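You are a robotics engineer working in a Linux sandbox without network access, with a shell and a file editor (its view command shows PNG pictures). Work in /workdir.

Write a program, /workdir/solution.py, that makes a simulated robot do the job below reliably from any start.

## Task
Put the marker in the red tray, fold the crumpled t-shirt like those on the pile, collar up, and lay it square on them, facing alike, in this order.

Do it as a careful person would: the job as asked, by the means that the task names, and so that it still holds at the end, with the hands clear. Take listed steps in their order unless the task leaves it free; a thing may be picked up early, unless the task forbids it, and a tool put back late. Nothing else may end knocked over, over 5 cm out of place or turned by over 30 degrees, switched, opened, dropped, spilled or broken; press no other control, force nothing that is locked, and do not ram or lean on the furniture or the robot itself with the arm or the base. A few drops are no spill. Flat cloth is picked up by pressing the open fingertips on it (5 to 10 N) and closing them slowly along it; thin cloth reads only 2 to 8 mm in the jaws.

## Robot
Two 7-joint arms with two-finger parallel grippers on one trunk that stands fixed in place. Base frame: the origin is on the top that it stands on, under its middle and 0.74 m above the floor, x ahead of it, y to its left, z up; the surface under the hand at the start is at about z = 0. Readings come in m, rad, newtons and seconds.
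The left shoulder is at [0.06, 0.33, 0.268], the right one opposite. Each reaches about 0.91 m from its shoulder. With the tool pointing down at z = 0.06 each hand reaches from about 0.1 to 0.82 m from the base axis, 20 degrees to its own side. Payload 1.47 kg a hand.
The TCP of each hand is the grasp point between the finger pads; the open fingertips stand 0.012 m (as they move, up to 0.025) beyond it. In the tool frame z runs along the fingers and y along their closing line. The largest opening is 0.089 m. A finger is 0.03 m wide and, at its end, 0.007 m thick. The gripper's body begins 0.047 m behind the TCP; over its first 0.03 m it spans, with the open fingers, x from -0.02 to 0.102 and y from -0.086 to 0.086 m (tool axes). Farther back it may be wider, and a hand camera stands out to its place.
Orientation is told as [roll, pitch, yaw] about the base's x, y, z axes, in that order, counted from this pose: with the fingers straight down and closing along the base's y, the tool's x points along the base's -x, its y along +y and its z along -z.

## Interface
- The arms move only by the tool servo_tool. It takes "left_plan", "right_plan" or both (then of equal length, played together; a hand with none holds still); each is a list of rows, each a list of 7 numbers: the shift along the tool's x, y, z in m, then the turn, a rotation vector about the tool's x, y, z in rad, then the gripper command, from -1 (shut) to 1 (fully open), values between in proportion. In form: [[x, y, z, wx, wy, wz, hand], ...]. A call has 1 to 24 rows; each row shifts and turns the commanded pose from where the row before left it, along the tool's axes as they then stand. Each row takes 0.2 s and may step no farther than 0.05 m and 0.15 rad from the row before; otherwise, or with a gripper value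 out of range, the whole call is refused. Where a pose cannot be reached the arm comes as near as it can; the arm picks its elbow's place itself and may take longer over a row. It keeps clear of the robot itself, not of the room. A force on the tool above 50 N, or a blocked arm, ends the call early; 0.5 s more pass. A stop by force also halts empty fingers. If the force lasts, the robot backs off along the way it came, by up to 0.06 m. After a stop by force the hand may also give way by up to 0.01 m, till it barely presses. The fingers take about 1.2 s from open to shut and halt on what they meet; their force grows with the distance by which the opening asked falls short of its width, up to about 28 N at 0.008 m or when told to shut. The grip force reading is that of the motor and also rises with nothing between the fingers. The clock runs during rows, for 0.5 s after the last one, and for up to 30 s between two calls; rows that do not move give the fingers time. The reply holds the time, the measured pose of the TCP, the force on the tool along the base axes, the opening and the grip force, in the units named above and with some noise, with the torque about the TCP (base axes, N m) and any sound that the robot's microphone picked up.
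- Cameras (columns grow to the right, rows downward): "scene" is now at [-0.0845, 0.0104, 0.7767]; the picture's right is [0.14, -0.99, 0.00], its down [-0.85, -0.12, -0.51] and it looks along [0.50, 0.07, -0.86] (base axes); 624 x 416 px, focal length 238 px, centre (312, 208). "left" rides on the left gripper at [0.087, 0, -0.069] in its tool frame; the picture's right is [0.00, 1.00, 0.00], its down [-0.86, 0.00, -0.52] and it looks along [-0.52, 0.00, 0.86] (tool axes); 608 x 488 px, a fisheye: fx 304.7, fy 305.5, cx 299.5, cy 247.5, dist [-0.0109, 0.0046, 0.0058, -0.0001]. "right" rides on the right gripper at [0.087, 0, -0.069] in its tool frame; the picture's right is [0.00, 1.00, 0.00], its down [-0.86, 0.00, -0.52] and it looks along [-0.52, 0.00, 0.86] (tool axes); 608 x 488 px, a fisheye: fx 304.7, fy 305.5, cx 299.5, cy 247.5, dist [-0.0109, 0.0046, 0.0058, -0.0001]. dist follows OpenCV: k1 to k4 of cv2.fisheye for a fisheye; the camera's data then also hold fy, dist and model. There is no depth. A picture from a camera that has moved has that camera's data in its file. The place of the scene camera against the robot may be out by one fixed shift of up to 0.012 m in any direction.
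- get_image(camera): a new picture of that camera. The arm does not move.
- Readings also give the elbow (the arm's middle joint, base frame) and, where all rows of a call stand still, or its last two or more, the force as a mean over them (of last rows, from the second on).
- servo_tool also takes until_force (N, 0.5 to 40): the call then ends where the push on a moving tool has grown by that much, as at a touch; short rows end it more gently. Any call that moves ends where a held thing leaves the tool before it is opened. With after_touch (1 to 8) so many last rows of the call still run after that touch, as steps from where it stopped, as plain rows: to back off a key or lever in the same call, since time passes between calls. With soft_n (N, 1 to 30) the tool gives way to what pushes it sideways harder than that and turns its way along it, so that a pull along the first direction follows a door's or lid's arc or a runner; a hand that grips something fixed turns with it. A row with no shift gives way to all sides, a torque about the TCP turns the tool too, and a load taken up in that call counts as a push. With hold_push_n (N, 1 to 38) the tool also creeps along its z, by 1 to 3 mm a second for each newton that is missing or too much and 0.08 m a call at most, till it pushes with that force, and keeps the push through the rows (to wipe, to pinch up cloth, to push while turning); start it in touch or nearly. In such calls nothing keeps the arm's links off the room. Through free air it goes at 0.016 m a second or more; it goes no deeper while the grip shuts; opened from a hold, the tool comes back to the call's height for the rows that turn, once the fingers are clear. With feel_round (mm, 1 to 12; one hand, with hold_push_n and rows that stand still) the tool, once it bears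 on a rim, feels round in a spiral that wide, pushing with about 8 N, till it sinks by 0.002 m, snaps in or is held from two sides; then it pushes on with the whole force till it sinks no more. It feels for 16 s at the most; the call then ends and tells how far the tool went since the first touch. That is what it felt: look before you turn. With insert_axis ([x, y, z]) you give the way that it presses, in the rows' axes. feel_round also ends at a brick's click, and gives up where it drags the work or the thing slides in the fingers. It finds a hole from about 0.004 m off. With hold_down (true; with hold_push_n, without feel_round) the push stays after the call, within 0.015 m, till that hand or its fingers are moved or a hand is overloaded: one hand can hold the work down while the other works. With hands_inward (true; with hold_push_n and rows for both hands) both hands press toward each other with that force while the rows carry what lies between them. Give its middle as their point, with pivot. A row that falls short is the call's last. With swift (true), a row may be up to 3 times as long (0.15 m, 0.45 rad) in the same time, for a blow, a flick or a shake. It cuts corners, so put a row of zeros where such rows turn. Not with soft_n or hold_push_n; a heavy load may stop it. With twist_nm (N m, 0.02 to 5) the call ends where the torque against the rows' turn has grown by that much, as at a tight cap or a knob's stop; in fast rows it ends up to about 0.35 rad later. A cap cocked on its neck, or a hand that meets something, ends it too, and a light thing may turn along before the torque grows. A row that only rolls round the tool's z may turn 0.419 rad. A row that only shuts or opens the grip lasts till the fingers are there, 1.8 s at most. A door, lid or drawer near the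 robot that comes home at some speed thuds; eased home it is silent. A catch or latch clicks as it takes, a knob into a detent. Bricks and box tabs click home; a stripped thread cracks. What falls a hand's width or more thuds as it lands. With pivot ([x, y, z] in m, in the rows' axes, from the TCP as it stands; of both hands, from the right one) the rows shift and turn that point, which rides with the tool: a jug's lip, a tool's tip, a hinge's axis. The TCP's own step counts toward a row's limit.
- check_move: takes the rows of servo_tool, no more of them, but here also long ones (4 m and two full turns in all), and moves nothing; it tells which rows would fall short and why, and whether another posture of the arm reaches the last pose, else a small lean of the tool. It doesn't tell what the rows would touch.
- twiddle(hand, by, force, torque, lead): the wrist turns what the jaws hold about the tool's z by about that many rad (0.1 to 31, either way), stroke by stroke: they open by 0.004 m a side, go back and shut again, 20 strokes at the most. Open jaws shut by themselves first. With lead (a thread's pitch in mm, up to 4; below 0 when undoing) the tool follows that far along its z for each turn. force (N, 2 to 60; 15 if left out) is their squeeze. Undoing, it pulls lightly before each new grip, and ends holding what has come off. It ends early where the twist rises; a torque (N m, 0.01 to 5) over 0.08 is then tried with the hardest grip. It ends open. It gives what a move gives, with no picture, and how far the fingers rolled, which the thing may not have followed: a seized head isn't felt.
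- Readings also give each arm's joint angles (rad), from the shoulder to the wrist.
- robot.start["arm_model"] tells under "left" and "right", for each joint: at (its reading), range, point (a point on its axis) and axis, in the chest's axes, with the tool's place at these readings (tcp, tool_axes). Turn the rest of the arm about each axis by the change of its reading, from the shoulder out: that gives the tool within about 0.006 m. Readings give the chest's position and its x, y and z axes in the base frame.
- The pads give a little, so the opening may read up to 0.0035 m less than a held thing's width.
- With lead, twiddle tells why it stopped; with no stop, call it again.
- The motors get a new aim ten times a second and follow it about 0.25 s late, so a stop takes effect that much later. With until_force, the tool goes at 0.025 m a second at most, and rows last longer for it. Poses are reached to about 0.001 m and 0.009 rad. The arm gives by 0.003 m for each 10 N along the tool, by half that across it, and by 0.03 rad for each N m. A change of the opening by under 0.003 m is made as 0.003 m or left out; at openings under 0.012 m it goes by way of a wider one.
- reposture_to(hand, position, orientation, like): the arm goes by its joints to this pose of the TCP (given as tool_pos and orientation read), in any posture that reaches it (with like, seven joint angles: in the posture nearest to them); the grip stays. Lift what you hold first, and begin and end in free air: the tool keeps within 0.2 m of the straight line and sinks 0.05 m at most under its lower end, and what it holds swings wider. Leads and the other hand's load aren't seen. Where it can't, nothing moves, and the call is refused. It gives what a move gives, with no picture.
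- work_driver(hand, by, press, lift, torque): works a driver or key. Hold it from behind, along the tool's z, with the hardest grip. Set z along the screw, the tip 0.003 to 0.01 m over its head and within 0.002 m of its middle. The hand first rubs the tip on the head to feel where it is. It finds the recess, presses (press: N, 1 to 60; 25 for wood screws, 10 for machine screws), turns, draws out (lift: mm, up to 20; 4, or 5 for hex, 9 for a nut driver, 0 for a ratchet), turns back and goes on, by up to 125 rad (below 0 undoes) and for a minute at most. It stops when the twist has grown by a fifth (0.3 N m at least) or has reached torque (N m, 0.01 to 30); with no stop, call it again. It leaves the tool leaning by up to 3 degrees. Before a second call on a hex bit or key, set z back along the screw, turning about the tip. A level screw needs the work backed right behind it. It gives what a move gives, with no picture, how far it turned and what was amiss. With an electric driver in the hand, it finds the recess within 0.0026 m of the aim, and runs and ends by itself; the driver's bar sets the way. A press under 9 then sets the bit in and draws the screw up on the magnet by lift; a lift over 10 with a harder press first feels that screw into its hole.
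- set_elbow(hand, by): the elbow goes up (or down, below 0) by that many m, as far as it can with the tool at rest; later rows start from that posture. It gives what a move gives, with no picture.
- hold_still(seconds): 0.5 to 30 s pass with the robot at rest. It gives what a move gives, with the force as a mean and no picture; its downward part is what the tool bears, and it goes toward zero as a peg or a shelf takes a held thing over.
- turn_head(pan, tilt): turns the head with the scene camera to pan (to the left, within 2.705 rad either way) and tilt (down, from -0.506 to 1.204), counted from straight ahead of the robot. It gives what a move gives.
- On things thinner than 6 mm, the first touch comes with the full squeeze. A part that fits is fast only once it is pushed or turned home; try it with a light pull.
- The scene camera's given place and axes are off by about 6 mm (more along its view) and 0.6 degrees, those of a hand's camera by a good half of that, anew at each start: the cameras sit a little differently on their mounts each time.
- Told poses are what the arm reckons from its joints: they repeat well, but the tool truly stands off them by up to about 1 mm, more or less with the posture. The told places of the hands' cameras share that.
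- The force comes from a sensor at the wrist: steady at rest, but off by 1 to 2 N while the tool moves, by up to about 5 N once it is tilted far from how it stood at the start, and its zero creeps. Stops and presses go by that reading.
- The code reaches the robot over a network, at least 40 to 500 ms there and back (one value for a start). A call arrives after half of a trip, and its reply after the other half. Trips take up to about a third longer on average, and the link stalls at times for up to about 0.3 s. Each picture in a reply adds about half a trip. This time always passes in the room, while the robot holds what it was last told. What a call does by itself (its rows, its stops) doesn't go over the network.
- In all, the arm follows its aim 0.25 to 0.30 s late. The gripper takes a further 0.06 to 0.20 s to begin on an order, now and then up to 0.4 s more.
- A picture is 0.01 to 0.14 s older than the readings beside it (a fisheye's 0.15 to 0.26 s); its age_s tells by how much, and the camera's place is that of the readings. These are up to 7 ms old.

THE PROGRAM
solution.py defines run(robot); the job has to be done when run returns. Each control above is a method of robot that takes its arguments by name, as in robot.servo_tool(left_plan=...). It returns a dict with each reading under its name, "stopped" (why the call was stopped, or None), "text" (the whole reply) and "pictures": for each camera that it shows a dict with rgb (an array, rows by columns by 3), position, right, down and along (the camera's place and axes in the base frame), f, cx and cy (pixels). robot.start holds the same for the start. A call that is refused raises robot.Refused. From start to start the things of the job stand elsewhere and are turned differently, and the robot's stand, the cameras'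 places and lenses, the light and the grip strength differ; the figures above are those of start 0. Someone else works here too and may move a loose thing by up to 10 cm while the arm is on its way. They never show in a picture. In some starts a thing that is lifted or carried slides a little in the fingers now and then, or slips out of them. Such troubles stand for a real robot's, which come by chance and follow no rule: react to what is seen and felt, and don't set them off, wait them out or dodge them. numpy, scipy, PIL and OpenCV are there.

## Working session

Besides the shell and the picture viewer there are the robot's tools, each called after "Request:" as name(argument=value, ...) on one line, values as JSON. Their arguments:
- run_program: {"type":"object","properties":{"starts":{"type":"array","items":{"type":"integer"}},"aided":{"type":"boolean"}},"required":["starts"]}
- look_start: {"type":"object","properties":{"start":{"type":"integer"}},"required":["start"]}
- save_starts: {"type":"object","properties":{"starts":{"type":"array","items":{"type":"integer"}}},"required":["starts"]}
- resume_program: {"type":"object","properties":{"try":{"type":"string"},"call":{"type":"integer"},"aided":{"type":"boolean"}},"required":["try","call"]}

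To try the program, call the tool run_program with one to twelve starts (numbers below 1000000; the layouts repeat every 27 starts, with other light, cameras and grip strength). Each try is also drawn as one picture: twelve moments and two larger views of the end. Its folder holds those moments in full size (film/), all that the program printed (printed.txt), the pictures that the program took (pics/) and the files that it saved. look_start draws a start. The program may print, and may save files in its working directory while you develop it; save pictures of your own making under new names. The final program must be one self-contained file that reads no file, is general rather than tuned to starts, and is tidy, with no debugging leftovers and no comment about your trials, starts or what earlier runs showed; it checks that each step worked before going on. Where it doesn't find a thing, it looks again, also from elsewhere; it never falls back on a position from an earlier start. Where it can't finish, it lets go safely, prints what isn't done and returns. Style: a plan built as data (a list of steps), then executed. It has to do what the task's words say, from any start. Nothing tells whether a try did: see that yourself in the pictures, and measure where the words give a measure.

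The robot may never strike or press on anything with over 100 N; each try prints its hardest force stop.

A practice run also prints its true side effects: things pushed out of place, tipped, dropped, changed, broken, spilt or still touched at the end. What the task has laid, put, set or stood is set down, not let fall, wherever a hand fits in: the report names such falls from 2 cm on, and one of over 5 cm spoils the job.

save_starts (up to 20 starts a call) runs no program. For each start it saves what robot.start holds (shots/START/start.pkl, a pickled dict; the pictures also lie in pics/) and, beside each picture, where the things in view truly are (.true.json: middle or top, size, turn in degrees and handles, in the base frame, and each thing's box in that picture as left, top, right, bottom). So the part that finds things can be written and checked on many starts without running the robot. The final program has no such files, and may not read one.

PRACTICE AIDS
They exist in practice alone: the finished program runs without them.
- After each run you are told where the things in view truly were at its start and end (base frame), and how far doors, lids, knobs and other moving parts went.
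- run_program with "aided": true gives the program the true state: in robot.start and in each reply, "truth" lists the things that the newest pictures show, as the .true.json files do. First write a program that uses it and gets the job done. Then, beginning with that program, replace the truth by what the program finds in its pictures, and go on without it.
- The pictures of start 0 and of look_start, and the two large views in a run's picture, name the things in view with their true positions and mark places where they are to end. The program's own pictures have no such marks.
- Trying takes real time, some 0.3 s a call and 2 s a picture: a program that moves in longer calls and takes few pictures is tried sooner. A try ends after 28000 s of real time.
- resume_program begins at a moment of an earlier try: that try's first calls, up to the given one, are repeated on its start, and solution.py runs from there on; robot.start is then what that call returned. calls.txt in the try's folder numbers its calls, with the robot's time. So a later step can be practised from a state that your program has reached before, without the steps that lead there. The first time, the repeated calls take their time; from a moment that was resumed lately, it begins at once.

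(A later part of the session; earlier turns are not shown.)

```bash
cd /workdir && wc -l src/*.py dev/hook.py tools/*.py && cat src/a_head.py src/c_move.py
```

```text
   29 src/a_head.py
  326 src/b_see.py
  160 src/c_move.py
  513 src/d_job.py
   59 dev/hook.py
   12 tools/build.py
    5 tools/canned.py
    3 tools/m.py
   69 tools/mock.py
   15 tools/mont.py
    6 tools/o.py
   13 tools/reach.py
    7 tools/st.py
   26 tools/t2.py
    6 tools/t3.py
   30 tools/tperc.py
   37 tools/vis.py
 1316 total
"""Put the marker in the tray, fold the t-shirt and lay it on the pile.

Everything is in the robot's base frame; lengths are in metres, headings in degrees.
"""
import math

import cv2
import numpy as np
from scipy import ndimage, optimize
from scipy.spatial.transform import Rotation


class Trouble(Exception):
    """A step did not do what it should."""


def unit(heading):
    return np.array([math.cos(math.radians(heading)), math.sin(math.radians(heading))])


def heading_of(v):
    return math.degrees(math.atan2(v[1], v[0]))


def nearest_turn(angle, to, period=360.0):
    """The angle, give or take whole periods, that is nearest to `to`."""
    return to + (angle - to + period / 2) % period - period / 2




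# ---------------------------------------------------------------- moving

HANDS = ("left", "right")
SHOULDERS = {"left": np.array([0.06, 0.33, 0.268]), "right": np.array([0.06, -0.33, 0.268])}
FINGERS_DOWN = np.diag([-1.0, 1.0, -1.0])
UPPER_ARM, FOREARM, ELBOW_BACK = 0.298, 0.351, 0.24
FINGERTIP = 0.025
WIDE_OPEN = 0.089
ROW_TIME, ROW_TURN, MOST_ROWS = 0.2, 0.135, 24
ELBOW_UP = [0.0, -0.4, 0.0, 1.9, 0.0, 1.5, 0.0]


class At:
    """An aim for one hand's fingertips. What is left out stays as it is.

    The fingers close across `yaw`, and the camera sits opposite to it. `lean` is the (x, y) angle by
    which they point away from straight down; left out, it is the least that the arm needs."""

    def __init__(self, place=None, z=None, yaw=None, grip=None, lean=None):
        self.place, self.z, self.yaw, self.grip, self.lean = place, z, yaw, grip, lean


def needed_lean(hand, tip):
    """The least lean, toward or away from the shoulder, that keeps the wrist within reach and the elbow
    off the wall behind the robot."""
    offset = tip - SHOULDERS[hand]
    distance = np.hypot(*offset[:2])
    for lean in sorted(range(-70, 81), key=abs):
        sin, cos = math.sin(math.radians(lean)), math.cos(math.radians(lean))
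        out, up = distance - 0.272 * sin - 0.076 * cos, offset[2] + 0.272 * cos - 0.076 * sin
        wrist = math.hypot(out, up)
        if 0.17 <= wrist <= 0.615:
            spread = math.acos((UPPER_ARM ** 2 + wrist ** 2 - FOREARM ** 2) / (2 * UPPER_ARM * wrist))
            if math.atan2(out, up) - spread > -ELBOW_BACK:
                return lean * offset[:2] / distance
    return 65 * offset[:2] / distance


def tool_pose(state):
    """TCP and axes for a hand's state: fingertip x, y, z, yaw, lean x, lean y, opening."""
    axes = (Rotation.from_rotvec(np.radians([state[5], -state[4], 0.0]))
            * Rotation.from_euler("z", state[3], degrees=True)).as_matrix() @ FINGERS_DOWN
    return state[:3] - FINGERTIP * axes[:, 2], axes


class Hands:
    """Both arms, moved through aims in the base frame."""

    def __init__(self, robot):
        self.robot, self.reading = robot, robot.start
        self.state = {}
        for hand in HANDS:
            opening = self.opening(hand)
            self.state[hand] = self.measured(hand, 180.0, opening if opening > 0.025 else 0.0)

    def opening(self, hand):
        return self.reading[hand + "_gripper_width"]

    def tip(self, hand):
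        return self.state[hand][:3].copy()

    def measured(self, hand, yaw_near, opening):
        turn = Rotation.from_euler("xyz", self.reading[hand + "_orientation"])
        fingers = turn.apply([0.0, 0.0, -1.0])
        lean = math.degrees(math.acos(np.clip(-fingers[2], -1, 1))) * unit(heading_of(fingers))
        upright = Rotation.from_rotvec(np.radians([-lean[1], lean[0], 0.0])) * turn
        yaw = nearest_turn(heading_of(upright.apply([1.0, 0.0, 0.0])), yaw_near)
        return np.array([*(self.reading[hand + "_tool_pos"] + FINGERTIP * fingers), yaw, *lean, opening])

    def note(self, reply):
        """Take in a reply. A hand that was stopped or fell short goes on from where it is."""
        self.reading = {**self.reading, **reply}
        for hand, state in self.state.items():
            now = self.measured(hand, state[3], state[6])
            astray = np.linalg.norm(now[:3] - state[:3]) > 0.015 or np.abs(now - state)[3:6].max() > 6
            if reply["stopped"] or astray:
                self.state[hand] = now
        return reply["stopped"]

    @staticmethod
    def aimed(hand, state, aim):
        state = state.copy()
        for index, value in ((slice(0, 2), aim.place), (2, aim.z), (3, aim.yaw), (6, aim.grip)):
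            if value is not None:
                state[index] = value
        if aim.lean is not None:
            state[4:6] = aim.lean
        elif aim.place is not None:
            state[4:6] = needed_lean(hand, state[:3])
        return state

    @staticmethod
    def steps(start, end, speed):
        """The states, a row apart, that lead from one state of the hands to another."""
        count = 1
        for hand in end:
            change = end[hand] - start[hand]
            turn = math.radians(math.hypot(change[3], np.linalg.norm(change[4:6])))
            count = max(count, np.linalg.norm(change[:3]) / (speed * ROW_TIME), turn / ROW_TURN)
        count = math.ceil(count - 1e-6)
        return [{hand: start[hand] + (end[hand] - start[hand]) * i / count for hand in end}
                for i in range(1, count + 1)]

    def rows(self, hand, states):
        position, axes = tool_pose(self.state[hand])
        rows = []
        for state in states:
            next_position, next_axes = tool_pose(state[hand])
            turn = Rotation.from_matrix(axes.T @ next_axes).as_rotvec()
            grip = np.clip(2 * state[hand][6] / WIDE_OPEN - 1, -1, 1)
            rows.append([float(v) for v in (*axes.T @ (next_position - position), *turn, grip)])
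            position, axes = next_position, next_axes
        return rows

    def move(self, *waypoints, speed=0.22, until_force=None):
        """Pass through waypoints, each a dict of hand -> At. With `until_force`, tells whether it touched."""
        hands = [hand for hand in HANDS if any(hand in waypoint for waypoint in waypoints)]
        path = [{hand: self.state[hand] for hand in hands}]
        for waypoint in waypoints:
            goal = {hand: self.aimed(hand, path[-1][hand], waypoint.get(hand, At())) for hand in hands}
            path += self.steps(path[-1], goal, speed)
        path = path[1:]
        guard = {"until_force": until_force} if until_force else {}
        for _ in range(12):
            path = self.steps(self.state, path[0], speed) + path[1:]
            count = math.ceil(len(path) / math.ceil(len(path) / MOST_ROWS))
            part, path = path[:count], path[count:]
            plans = {hand + "_plan": self.rows(hand, part) for hand in hands}
            self.state.update(part[-1])
            stopped = self.note(self.robot.servo_tool(**plans, **guard))
            if stopped and not until_force:
                raise Trouble(f"a move was stopped: {stopped}")
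            if stopped or not path:
                return bool(stopped)
        raise Trouble("an arm cannot follow its path")

    def reposture(self, hand, aim):
        """Go by the joints to a posture from which the wrist can turn far either way."""
        state = self.aimed(hand, self.state[hand], aim)
        position, axes = tool_pose(state)
        angles = Rotation.from_matrix(axes @ FINGERS_DOWN).as_euler("xyz")
        reply = self.robot.reposture_to(hand=hand, position=position.tolist(), orientation=angles.tolist(),
                                        like=ELBOW_UP)
        self.state[hand] = state
        self.note(reply)

    def raise_elbow(self, hand):
        self.note(self.robot.set_elbow(hand=hand, by=0.05))

    def touch(self, hand, lowest, force):
        """Lower a hand till it presses with `force`, and give the height of its fingertips there."""
        if not self.move({hand: At(z=lowest)}, speed=0.1, until_force=force):
            raise Trouble(f"the {hand} hand felt nothing beneath it")
        return self.tip(hand)[2]

    def picture(self, camera):
        """A picture taken after the camera has come to rest."""
        return self.robot.get_image(camera=camera)["pictures"][camera]
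```

```bash
cd /workdir && cat src/d_job.py
```

```text
# ---------------------------------------------------------------- the job

PINCH = 0.04
MARKER_GRIP = 0.04
SLEEVE_FROM_TIP = 0.10
CURTAIN_GRIPS = {"left": (0.655, 0.228), "right": (0.105, 0.260)}
FAR_GRIPS = {"left": (0.635, 0.232), "right": (0.145, 0.335)}
CAMERA_OUTWARD = {"left": 180, "right": 0}
SWEEP = 0.045
STRETCH = 90.0
HEM_CORNER = np.array([(-0.09, 0.0), (0.0, 0.0), (0.0, 0.09)])
FOLD_ALLOWANCE = 0.045
FOLD_FLOORS = {"left": PILE_HEIGHT + 0.012, "right": 0.026}
STRIP_WIDTHS = {"left": 0.256, "right": 0.278}
SWIVEL = 108
PACKET_HEIGHT = 0.018
SURVEYS = (
    {"left": At((0.36, 0.57), 0.42, 180, WIDE_OPEN, (6, 0)), "right": At((0.38, -0.04), 0.38, 180, lean=(6, 0))},
    {"left": At((0.42, 0.52), 0.50, 190, WIDE_OPEN, (3, 0)), "right": At((0.45, -0.12), 0.45, 160, lean=(5, 0))},
    {"left": At((0.28, 0.62), 0.50, 170, WIDE_OPEN, (10, 0)), "right": At((0.30, 0.02), 0.50, 200, lean=(15, 0))},
)
OVERVIEW = {"left": At((0.40, 0.44), 0.42, 180, lean=(2, 0)), "right": At((0.38, -0.03), 0.42, 180, lean=(3, 0))}
RIGHT_ASIDE = At((0.38, -0.56), 0.36, 180, lean=(5, 0))


class Job:
    """What is known of the table, and the steps of the job."""

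    def __init__(self, robot):
        self.hands = Hands(robot)
        self.edge = self.pile = self.pile_print = self.tray = self.shirt = None

    # ---- looking and handling

    def search(self, name, find, views):
        """Look from one place after another till `find` gives something for the hands' pictures."""
        for view in views:
            if view:
                self.hands.move(view)
            found = find()
            if found is not None:
                return found
        raise Trouble(f"{name} was not found")

    def pinch(self, spots, top, opening=PINCH, least=0.0012):
        """Press the open fingertips on the cloth and close them along it; a hand that misses tries farther in.

        `spots`: hand -> (place, yaw, the heading that leads farther on to the cloth)."""
        hands = self.hands
        for _ in range(3):
            hands.move({hand: At(place, top + 0.05, yaw, opening) for hand, (place, yaw, _) in spots.items()},
                       {hand: At(place, top) for hand, (place, _, _) in spots.items()})
            heights = {hand: hands.touch(hand, -0.006, 5.0) for hand in spots}
            hands.move({hand: At(z=heights[hand] - 0.001, grip=opening / 2) for hand in spots},
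                       {hand: At(grip=0.0) for hand in spots})
            spots = {hand: (place + 0.014 * unit(inward), yaw, inward)
                     for hand, (place, yaw, inward) in spots.items() if hands.opening(hand) < least}
            if not spots:
                return
            print("missed", spots)
            hands.move({hand: At(grip=opening) for hand in spots})
            hands.move({hand: At(z=top + 0.02) for hand in spots})
        raise Trouble("the fingers do not catch the cloth")

    def off_step(self, spots):
        """The first of some spots at which both fingers stand on the pile, or both beside it."""
        level = [spot for spot in spots if self.pile.covers(spot, 0.04) == self.pile.covers(spot, -0.035)]
        return (level or spots)[0]

    def check_hold(self, *hands):
        for hand in hands:
            if self.hands.opening(hand) < 0.0012:
                raise Trouble(f"the {hand} hand holds no cloth")

    def draw_together(self, by, rise=0.0):
        tips = {hand: self.hands.tip(hand) for hand in HANDS}
        middle = (tips["left"] + tips["right"]) / 2
        return {hand: At(tip[:2] + by / 2 * unit(heading_of(middle - tip)), tip[2] + rise) for hand, tip in tips.items()}

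    def let_go(self, sweeps=None):
        """Slacken the cloth between the hands, so that it cannot hook on the fingertips, open them and rise.
        A hand with a sweep first brushes that way, which unrolls the edge that it held."""
        hands = self.hands
        for _ in range(2):
            print("ease", self.tension())
            if self.tension() > 0.4:
                hands.move(self.draw_together(min(self.tension() / STRETCH, 0.025)), speed=0.05)
        hands.move({hand: At(grip=PINCH + 0.01) for hand in HANDS})
        low, high = self.draw_together(0.015, 0.008), self.draw_together(0.015, 0.09)
        for hand, sweep in (sweeps or {}).items():
            low[hand].place = high[hand].place = low[hand].place + sweep
        forward = (max(0.30 - min(aim.place[0] for aim in high.values()), 0.0), 0.0)
        hands.move(low, high, {hand: At(high[hand].place + forward, 0.22) for hand in HANDS}, OVERVIEW)

    def silhouette(self, height=0.004):
        return Silhouette([self.hands.picture(hand) for hand in HANDS], self.edge, self.pile, height)

    # ---- getting ready

    def get_ready(self):
        self.hands.reposture("right", RIGHT_ASIDE)
        self.hands.reposture("left", SURVEYS[0]["left"])

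    def survey(self):
        def table_and_pile():
            picture = self.hands.picture("left")
            edge = find_table_edge(View(picture))
            pile = edge and find_pile(picture, edge)
            return (edge, *pile) if pile else None

        left_views = [{"left": view["left"]} for view in SURVEYS]
        self.edge, self.pile, self.pile_print = self.search("the pile", table_and_pile, [None] + left_views[1:])
        self.tray = self.search("the tray", lambda: find_tray(self.hands.picture("right")),
                                [None, {"right": At((0.45, -0.42), 0.45)}, {"right": At((0.28, -0.4), 0.5)}])

    # ---- the marker

    def pick_marker(self):
        hands = self.hands

        def look():
            return find_marker(hands.picture("left"))

        marker = self.search("the marker", look, [None] + [{"left": view["left"]} for view in SURVEYS])
        for _ in range(3):
            yaw = nearest_turn(marker.heading, 135, 180)
            hands.move({"left": At(marker.middle, 0.10, yaw, MARKER_GRIP + 0.03)})
            expected, marker = marker, self.search("the marker", look, [None, {"left": At(z=0.3)}])
            if np.linalg.norm(marker.middle - expected.middle) < 0.025:
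                break
        yaw = nearest_turn(marker.heading, yaw, 180)
        hands.move({"left": At(marker.middle, 0.06, yaw, MARKER_GRIP)}, {"left": At(z=0.028)})
        height = hands.touch("left", -0.006, 3.0)
        if height > 0.01:
            raise Trouble("the fingers landed on something beside the marker")
        hands.move({"left": At(z=height + 0.002)}, {"left": At(grip=0.0)})
        hands.move({"left": At(z=0.08)})
        if not 0.012 < hands.opening("left") < 0.026:
            raise Trouble("the marker is not in the fingers")

    def put_marker(self):
        hands = self.hands
        yaw = nearest_turn(self.tray.heading, 160, 180)
        hands.move({"left": At((self.edge - 0.18, 0.25), 0.085)},
                   {"left": At(self.tray.middle + (0.0, 0.13), 0.085, yaw)})
        self.tray = self.search("the tray", lambda: find_tray(hands.picture("right")) or
                                find_tray(hands.picture("left")), [None, {"left": At(z=0.25)}])
        yaw = nearest_turn(self.tray.heading, yaw, 180)
        hands.move({"left": At(self.tray.middle, 0.07, yaw)}, {"left": At(z=0.025)})
        hands.touch("left", -0.006, 2.5)
        hands.move({"left": At(grip=MARKER_GRIP)})
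        hands.move({"left": At(z=0.14)})

    def check_marker(self):
        picture = self.hands.picture("left")
        marker = find_marker(picture)
        self.tray = find_tray(picture) or self.tray
        if marker is None or not self.tray.covers([marker.at(0.05, 0), marker.at(-0.05, 0)]).all():
            raise Trouble("the marker is not in the tray")

    # ---- spreading the shirt, with the near side folded in

    def take_heap(self):
        """The right hand takes the sleeve that lies on top, and the left hand the heap's other end."""
        hands = self.hands
        heap, mark = self.search("the shirt", lambda: find_heap(hands.picture("right"), self.edge, self.pile),
                                 (OVERVIEW, *SURVEYS))
        sleeve, downward, outward = sleeve_grip(heap, mark, SLEEVE_FROM_TIP)
        cloth = View(hands.picture("left"), 0.02).cloth(self.edge) & ~self.pile.covers(GRID, 0.015)
        end, heading = corner_grip(cloth & morph(heap, cv2.MORPH_DILATE, 0.02), -unit(outward), 0.03)
        print("heap", sleeve, downward, end, heading)
        self.pinch({"right": (sleeve, nearest_turn(downward, 200, 180), downward),
                    "left": (end, nearest_turn(heading, 250, 180), heading + 180)}, 0.045)

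    def shake_out(self):
        """Hang the shirt up, so that it unrolls, and trail its lowest corner on to the table."""
        hands = self.hands
        tips = {hand: hands.tip(hand)[:2] for hand in HANDS}
        span, heading = np.linalg.norm(tips["left"] - tips["right"]), heading_of(tips["left"] - tips["right"])
        yaws = {hand: hands.state[hand][3] - heading for hand in HANDS}

        def held(place, z, heading):
            return {hand: At(place + side * span / 2 * unit(heading), z, yaws[hand] + heading)
                    for hand, side in (("left", 1), ("right", -1))}

        hands.move(held((tips["left"] + tips["right"]) / 2 + (0.04, 0), 0.2, heading),
                   held((self.edge + 0.02, 0.12), 0.56, 80))
        self.check_hold("left", "right")
        hands.picture("scene")
        hands.move(held((self.edge + 0.03, 0.10), 0.42, 75), held((0.33, 0.11), 0.28, 70),
                   held((self.edge - 0.31, 0.14), 0.30, 68))
        hands.picture("scene")
        hands.move({"left": At((0.28, 0.31), 0.05), "right": At(z=0.2)})
        hands.move({"left": At(grip=0.06)})
        hands.move({"left": At(z=0.16)}, {"left": At((self.edge - 0.09, 0.12), 0.25, 180, PINCH)})
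        self.check_hold("right")

    def take_hem(self):
        hands = self.hands
        seen = Silhouette([hands.picture("left")], self.edge, self.pile)
        hands.picture("scene")
        tip, heading = corner_grip(blobs(seen.cloth, 0.01)[0], unit(-22), 0.0)
        corner, match = seen.fit(along_polyline(HEM_CORNER, 0.005), Box(tip, heading + 45), 0.025, 24)
        print("hem corner", tip, heading, corner.middle, corner.heading, match)
        if match < 0.8:
            raise Trouble("no corner of the hem lies flat")
        self.pinch({"left": (corner.at(-0.02, 0.022), corner.heading + 180, corner.heading + 135)}, 0.025)

    def tension(self):
        """How hard the cloth between the hands pulls."""
        line = unit(heading_of(self.hands.tip("left") - self.hands.tip("right")))
        forces = self.hands.reading["right_contact_force"], self.hands.reading["left_contact_force"]
        return np.subtract(*forces)[:2] @ line / 2

    def tray_side(self):
        """The y up to which the tray reaches."""
        return max(self.tray.at(a * self.tray.length / 2, b * self.tray.width / 2)[1] for a in (-1, 1) for b in (-1, 1))

    def spread(self):
        """Hang the shirt out beyond the table's edge and draw it back over the edge, which smooths it."""
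        hands = self.hands
        right = self.tray_side() + 0.15
        span = 0.56
        out = self.edge + 0.12
        hands.move({"left": At(hands.tip("left")[:2] + (0.03, 0.08), 0.2), "right": At((0.32, right - 0.10), 0.30)},
                   {"left": At((0.52, right + span - 0.11), 0.53, 270), "right": At((0.52, right - 0.10), 0.53, 270)})
        self.check_hold("left", "right")
        hands.move({"left": At((out + 0.03, right + span - 0.06), 0.53), "right": At((out + 0.03, right - 0.06), 0.53)},
                   {"left": At((out, right + span - 0.015), 0.40), "right": At((out, right - 0.015), 0.40)})
        print("tension", self.tension())
        span += np.clip((1.3 - self.tension()) / STRETCH, -0.025, 0.015)
        for hand in HANDS:
            hands.raise_elbow(hand)
        hands.picture("scene")
        left = right + span
        hands.move({"left": At((self.edge + 0.06, left), 0.075), "right": At((self.edge + 0.06, right), 0.055)},
                   {"left": At((0.38, left), 0.075), "right": At((0.30, right + 0.005), 0.055)})
        more = np.interp(self.edge, (0.47, 0.57, 0.62), (1.0, 0.35, 0.1))
        hands.move({"left": At((0.22 - 0.055 * more, left), 0.17 + 0.03 * more),
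                    "right": At((0.155 - 0.03 * more, right + 0.003), 0.205 + 0.02 * more)})
        hands.move({"left": At((0.205, left - 0.004), 0.135), "right": At((0.14, right + 0.007), 0.165)})
        self.check_hold("left", "right")
        self.shirt = Box.between((0.255, right - 0.105), (0.31 - 0.025 * more, left))

    def flap_path(self, side, stations, grips, folds, arc):
        """Waypoints that carry a side's flap over its fold line; `arc` holds shares of the way and of the height."""
        waypoints = []
        for share, lift in arc:
            waypoint = {}
            for hand in HANDS:
                end = 2 * folds[hand] - grips[hand] + FOLD_ALLOWANCE
                place = self.shirt.at(stations[hand], side * (grips[hand] + share * (end - grips[hand])))
                height = FOLD_FLOORS[hand] * min(1, 0.5 + share) + lift * (grips[hand] - folds[hand])
                waypoint[hand] = At(place, height)
            waypoints.append(waypoint)
        return waypoints

    def fold_near_side(self):
        hands = self.hands
        seen = Silhouette([hands.picture("right")], self.edge, self.pile)
        collar, match = seen.fit(along_polyline(FAR_HALF[:6]), self.shirt, 0.06, 4)
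        self.shirt = Box.between(collar.middle, self.shirt.at(SHIRT_LENGTH, 0))
        print("near side", self.shirt.middle, self.shirt.heading, match)
        if match < 0.6:
            raise Trouble("the shirt's shoulder does not lie flat")
        stations = {hand: self.shirt.local(hands.tip(hand)[:2])[0] for hand in HANDS}
        grips = {hand: CURTAIN_GRIPS[hand][1] for hand in HANDS}
        folds = {hand: STRIP_WIDTHS[hand] / 2 for hand in HANDS}
        arc = ((0.65, 0.65), (0.93, 0.5), (1.05, 0.27), (1.0, 0.0))
        hands.move(*self.flap_path(1, stations, grips, folds, arc), speed=0.12)
        self.check_hold("left", "right")
        hands.picture("right")
        self.let_go({"left": -SWEEP * self.shirt.across})

    # ---- the far side

    def room(self, frame, station):
        """How far out from a frame's axis, on its far side, the fingers still stand on the table."""
        return (self.edge - 0.03 - frame.at(station, 0)[0]) / -frame.across[0]

    def look_at_far_side(self):
        seen = self.silhouette()
        collar, match = seen.fit(along_polyline(NECKLINE), self.shirt, 0.04, 6)
        shirt = Box.between(collar.middle, (self.seam_frame(seen) or self.shirt).at(SHIRT_LENGTH, 0))
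        stations = np.arange(0.06, 0.62, 0.015)
        near = straight_line(stations, seen.border(shirt, stations, 1))
        print("far side", shirt.middle, shirt.heading, match, near and near([0.1, 0.65]))
        if match < 0.7 or near is None:
            raise Trouble("the shirt does not lie flat")
        self.shirt = shirt
        self.folds = {hand: STRIP_WIDTHS[hand] - near(FAR_GRIPS[hand][0]) for hand in HANDS}
        self.far_parts = {hand: shirt for hand in HANDS}

    def seam_frame(self, seen):
        """Where the shirt would lie, going by the hem end of its far seam alone; None if that is not seen."""
        ends = seen.border(self.shirt, np.arange(0.54, 0.65, 0.01), -1)
        if np.isfinite(ends).sum() < 4:
            return None
        print("seam", np.round(ends, 3))
        return Box(self.shirt.at(0, HALF_HEM - np.nanmedian(ends)), self.shirt.heading)

    def haul_in(self):
        """Where the far side hangs over the edge, bring it on to the table by a pleat down the shirt's middle."""
        hands, shirt = self.hands, self.shirt
        short = {hand: grip - self.room(shirt, station) for hand, (station, grip) in FAR_GRIPS.items()}
        print("short", short)
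        self.pleated = short["left"] > 0.03 or short["right"] > 0.075
        if not self.pleated:
            return
        hauls = {"left": np.clip(short["left"] + 0.01, 0.08, 0.15), "right": np.clip(short["right"] - 0.025, 0.08, 0.15)}
        hem = [shirt.at(FAR_GRIPS["left"][0], -out) for out in np.arange(0.04, -0.021, -0.005)]
        spots = {"left": self.off_step(hem), "right": shirt.at(0.07, -0.09)}
        self.pinch({hand: (spots[hand], shirt.heading + CAMERA_OUTWARD[hand], shirt.heading + CAMERA_OUTWARD[hand])
                    for hand in HANDS}, 0.06)
        floors = {hand: hands.tip(hand)[2] for hand in HANDS}
        hands.move(*[{hand: At(spots[hand] + share * hauls[hand] * shirt.across, floors[hand] + lift) for hand in HANDS}
                     for share, lift in ((0.2, 0.035), (0.6, 0.05), (1.0, 0.03))], speed=0.12)
        self.let_go()
        seen = self.silhouette(0.006)
        guess = Box(shirt.at(0, hauls["right"] + 0.02), shirt.heading)
        sleeve, match = seen.fit(along_polyline(FAR_HALF[4:8]), guess, 0.04, 10)
        at_edge = Box(shirt.at(0, HALF_HEM - 0.03 - self.room(shirt, SHIRT_LENGTH)), shirt.heading)
        self.far_parts = {"left": self.seam_frame(seen) or at_edge, "right": sleeve}
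        print("hauled", hauls, spots, sleeve.middle, sleeve.heading, match)
        if match < 0.6:
            raise Trouble("the far side did not come on to the table")

    def fold_far_side(self):
        hands, parts = self.hands, self.far_parts
        spots = {}
        for hand, (station, grip) in FAR_GRIPS.items():
            part = parts[hand]
            spot = self.off_step([part.at(at, -min(grip, self.room(part, at))) for at in station - np.arange(0, 0.16, 0.01)])
            spots[hand] = spot, part.heading + CAMERA_OUTWARD[hand], part.heading + 90
        self.pinch(spots, 0.045)
        held = {hand: parts[hand].local(hands.tip(hand)[:2]) for hand in HANDS}
        stations, grips = {hand: held[hand][0] for hand in HANDS}, {hand: -held[hand][1] for hand in HANDS}
        if self.pleated:
            hands.move(*[{hand: At(self.shirt.at(stations[hand], slack - grips[hand]), z) for hand in HANDS}
                         for slack, z in ((0.05, 0.10), (0.0, 0.085))], speed=0.12)
            self.shirt = Box(self.shirt.at(0, -0.012), self.shirt.heading)
            hands.picture("scene")
        arc = ((0.12, 0.36), (0.4, 0.64), (0.7, 0.48), (1.0, 0.0))
        hands.move(*self.flap_path(-1, stations, grips, self.folds, arc), speed=0.14)
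        self.check_hold("left", "right")
        self.let_go({"left": SWEEP * self.shirt.across})

    # ---- in half

    def lift_shoulders(self):
        hands = self.hands
        seen = self.silhouette(0.008)
        stations = np.arange(0.06, 0.62, 0.015)
        near = straight_line(stations, seen.border(self.shirt, stations, 1))
        far = straight_line(stations, seen.border(self.shirt, stations, -1))
        if near is None or far is None:
            raise Trouble("the folded sides are not seen")
        axis = (near - far) / 2
        strip = Box(self.shirt.at(0, axis(0)), self.shirt.heading + math.degrees(math.atan(axis(1) - axis(0))))
        half = (near(0.06) + far(0.06)) / 2 - 0.028
        spots = {}
        for hand, side in (("left", -1), ("right", 1)):
            start = Box(strip.at(0.15, side * half), strip.heading + 90)
            spots[hand] = start.at(0, seen.border(start, [0], 1)[0] - 0.027)
        print("strip", strip.middle, strip.heading, (near + far)([0.06, 0.65]), spots)
        self.pinch({hand: (spots[hand], strip.heading + 90, strip.heading) for hand in HANDS}, 0.035)
        middle = self.note_span(strip.heading)
        hands.move(self.shoulders(middle + (0.01, 0.015), 0.07, strip.heading),
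                   self.shoulders((0.33, middle[1] - 0.02), 0.24, 92),
                   self.shoulders((0.40, self.tray_side() - 0.06), 0.32, SWIVEL),
                   self.shoulders((0.37, self.tray_side() + 0.07), 0.30, 101), speed=0.18)
        self.check_hold("left", "right")

    def note_span(self, heading):
        """Keep in mind how the hands hold the shoulders; gives the place midway between them."""
        left, right = (self.hands.tip(hand)[:2] for hand in HANDS)
        self.span = np.linalg.norm(left - right) + 0.004
        self.skew = nearest_turn(heading_of(right - left) - heading - 90, 0)
        return (left + right) / 2

    def shoulders(self, place, z, heading):
        frame = Box(place, heading + self.skew)
        return {"left": At(frame.at(0, -self.span / 2), z, heading + 90),
                "right": At(frame.at(0, self.span / 2), z, heading + 90)}

    def fold_in_half(self):
        hands = self.hands
        hands.picture("scene")
        seen = self.silhouette(0.008)
        held = (hands.tip("left")[:2] + hands.tip("right")[:2]) / 2
        lying = blobs(morph(seen.cloth & (GRID[..., 1] > held[1] + 0.1), cv2.MORPH_OPEN, 0.02), 0.02)
        if not lying:
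            raise Trouble("the lower half is not seen")
        rough = Box.between(held, GRID[lying[0]].mean(axis=0))
        guess = Box(rough.at(np.percentile(rough.local(GRID[lying[0]])[:, 0], 97), 0), rough.heading)
        hem, match = seen.fit(along_polyline(np.array([(-0.22, 0.135), (0, 0.13), (0, -0.13), (-0.22, -0.135)])),
                              guess, 0.05, 20)
        print("hem", hem.middle, hem.heading, match)
        if match < 0.6:
            raise Trouble("the hem does not lie flat")
        hands.move(*[self.shoulders(hem.at(back, 0), z, hem.heading)
                     for back, z in ((-0.12, 0.19), (-0.03, 0.09), (-0.01, 0.035))], speed=0.16)
        self.check_hold("left", "right")
        hands.picture("scene")
        self.let_go({hand: SWEEP * hem.along for hand in HANDS})
        self.hem = hem

    # ---- onto the pile

    def measure_packet(self):
        pictures = [self.hands.picture(hand) for hand in HANDS]
        seen = Silhouette(pictures, self.edge, self.pile, 0.012)
        rough = Box(self.hem.at(-0.13, 0), self.hem.heading - 180)
        stations = np.arange(-0.10, 0.15, 0.01)
        left, right = (straight_line(stations, seen.border(rough, stations, side)) for side in (1, -1))
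        if left is None or right is None:
            raise Trouble("the folded shirt's sides are not seen")
        axis = (left - right) / 2
        frame = Box.between(rough.at(0, axis(0)), rough.at(1, axis(1)))
        stations = np.arange(-0.11, 0.111, 0.01)
        fold, collar = (seen.border(Box(frame.middle, frame.heading - 90), stations, side) for side in (1, -1))
        print("ends", np.round(collar, 3), np.round(fold, 3), frame.local(self.hem.middle))
        collar = np.nanpercentile(collar, 90)
        fold = np.nanmedian(fold) if np.isfinite(fold).any() else self.pile.length - collar
        self.packet = Box(frame.at((fold - collar) / 2, 0), frame.heading, fold + collar, left(0) + right(0))
        print("packet", self.packet.middle, self.packet.heading, self.packet.length, self.packet.width)
        marks = [mark for mark in find_prints(View(pictures[1], PACKET_HEIGHT)) if self.packet.covers(mark.middle)]
        if not marks:
            raise Trouble("the print does not show on top of the folded shirt")
        self.from_print = marks[0].local(self.packet.middle)
        print("print", marks[0].middle, marks[0].heading, marks[0].width, self.from_print, self.pile_print.local(self.pile.middle))

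    def lift_packet(self):
        """Take shoulders and hem together, so that the folded shirt hangs smooth and can be turned."""
        hands, packet = self.hands, self.packet
        hem = packet.local(self.hem.middle)
        station = max(hem[0] + 0.048, 0.075 - packet.length / 2)
        heading = packet.heading + 180
        self.pinch({hand: (packet.at(station, hem[1] / 2 + side * 0.098), heading + 90, packet.heading)
                    for hand, side in (("left", 1), ("right", -1))}, 0.04, 0.062, 0.005)
        middle = self.note_span(heading)
        self.hold = packet.local(middle)
        hands.move(self.shoulders(middle + 0.03 * packet.along, 0.10, heading),
                   self.shoulders(middle + 0.13 * packet.along + (0.02, 0), 0.24, heading + 5),
                   self.shoulders((0.42, 0.14), 0.33, heading + 30), speed=0.18)
        hands.picture("scene")
        self.check_hold("left", "right")

    def lay_packet(self):
        hands, pile = self.hands, self.pile
        heading = pile.heading + 180
        goal = Box(pile.at(*self.hold + (0.015, 0)), pile.heading)
        hang = self.packet.length / 2 - self.hold[0] - 0.02
        hands.move(self.shoulders(goal.at(hang + 0.03, 0), PILE_HEIGHT + hang + 0.04, heading), speed=0.15)
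        hands.picture("scene")
        hands.move(*[self.shoulders(goal.at(out, 0), PILE_HEIGHT + up, heading) for out, up in
                     ((hang + 0.02, hang - 0.02), (0.55 * hang, 0.66 * hang), (0.04, 0.08), (0.0, 0.035))], speed=0.12)
        self.check_hold("left", "right")
        hands.picture("scene")
        hands.picture("right")
        self.let_go({hand: -SWEEP * pile.along for hand in HANDS})

    def look_at_pile(self):
        self.hands.move({"left": At(self.pile.middle + (0.08, -0.02), 0.42, 180, lean=(4, 0))})
        picture = self.hands.picture("left")
        self.hands.picture("right")
        found = find_pile(picture, self.edge + 0.05, self.pile.middle)
        if found is None:
            raise Trouble("the pile is not where it should be")
        self.pile = found[0]
        print("pile", self.pile.middle, self.pile.heading, self.pile.length, self.pile.width)

    def push_pile(self, shift):
        """Slide the pile with the left hand's open fingers, set against the side that the shift leads away from."""
        hands, pile = self.hands, self.pile
        way = heading_of(shift)
        inward = nearest_turn(pile.heading, way, 90)
        depth = np.abs(pile.local(pile.middle + unit(inward))) @ (pile.length, pile.width) / 2
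        contact = pile.middle - depth / math.cos(math.radians(way - inward)) * unit(way)
        start, end = contact - 0.04 * unit(inward), contact + shift - 0.015 * unit(inward)
        yaw = nearest_turn(inward, 135, 180)
        hands.move({"left": At(z=max(hands.tip("left")[2], 0.14))}, {"left": At(start, 0.14, yaw, WIDE_OPEN)},
                   {"left": At(z=0.04)})
        if hands.move({"left": At(z=-0.006)}, speed=0.1, until_force=6.0):
            raise Trouble("the fingers landed on something beside the pile")
        hands.move({"left": At(contact - 0.015 * unit(inward))}, {"left": At(end)}, speed=0.07)
        hands.move({"left": At(end - 0.025 * unit(inward))}, {"left": At(z=0.14)})
        self.pile = Box(pile.middle + shift, pile.heading, pile.length, pile.width)

    def fetch_pile(self):
        """Draw the pile to where both hands reach over it; it goes back afterwards."""
        self.pile_home = self.pile.middle
        shift = (max(self.pile.middle[0], 0.325), max(self.hem.middle[1] + 0.23, 0.44)) - self.pile.middle
        if shift[0] > 0.06:
            self.push_pile(shift * (1, 0))
            shift[0] = 0.0
        self.push_pile(shift)

    def return_pile(self):
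        shift = self.pile_home - self.pile.middle
        if shift[0] < -0.06:
            self.push_pile(shift * (0, 1))
            shift[1] = 0.0
        self.push_pile(shift)


PLAN = [
    Job.get_ready, Job.survey, Job.pick_marker, Job.put_marker, Job.check_marker, Job.take_heap, Job.shake_out, Job.take_hem,
    Job.spread, Job.fold_near_side, Job.look_at_far_side, Job.haul_in, Job.fold_far_side, Job.lift_shoulders, Job.fold_in_half,
    Job.fetch_pile, Job.look_at_pile, Job.measure_packet, Job.lift_packet, Job.lay_packet, Job.look_at_pile, Job.return_pile, Job.look_at_pile,
]
```

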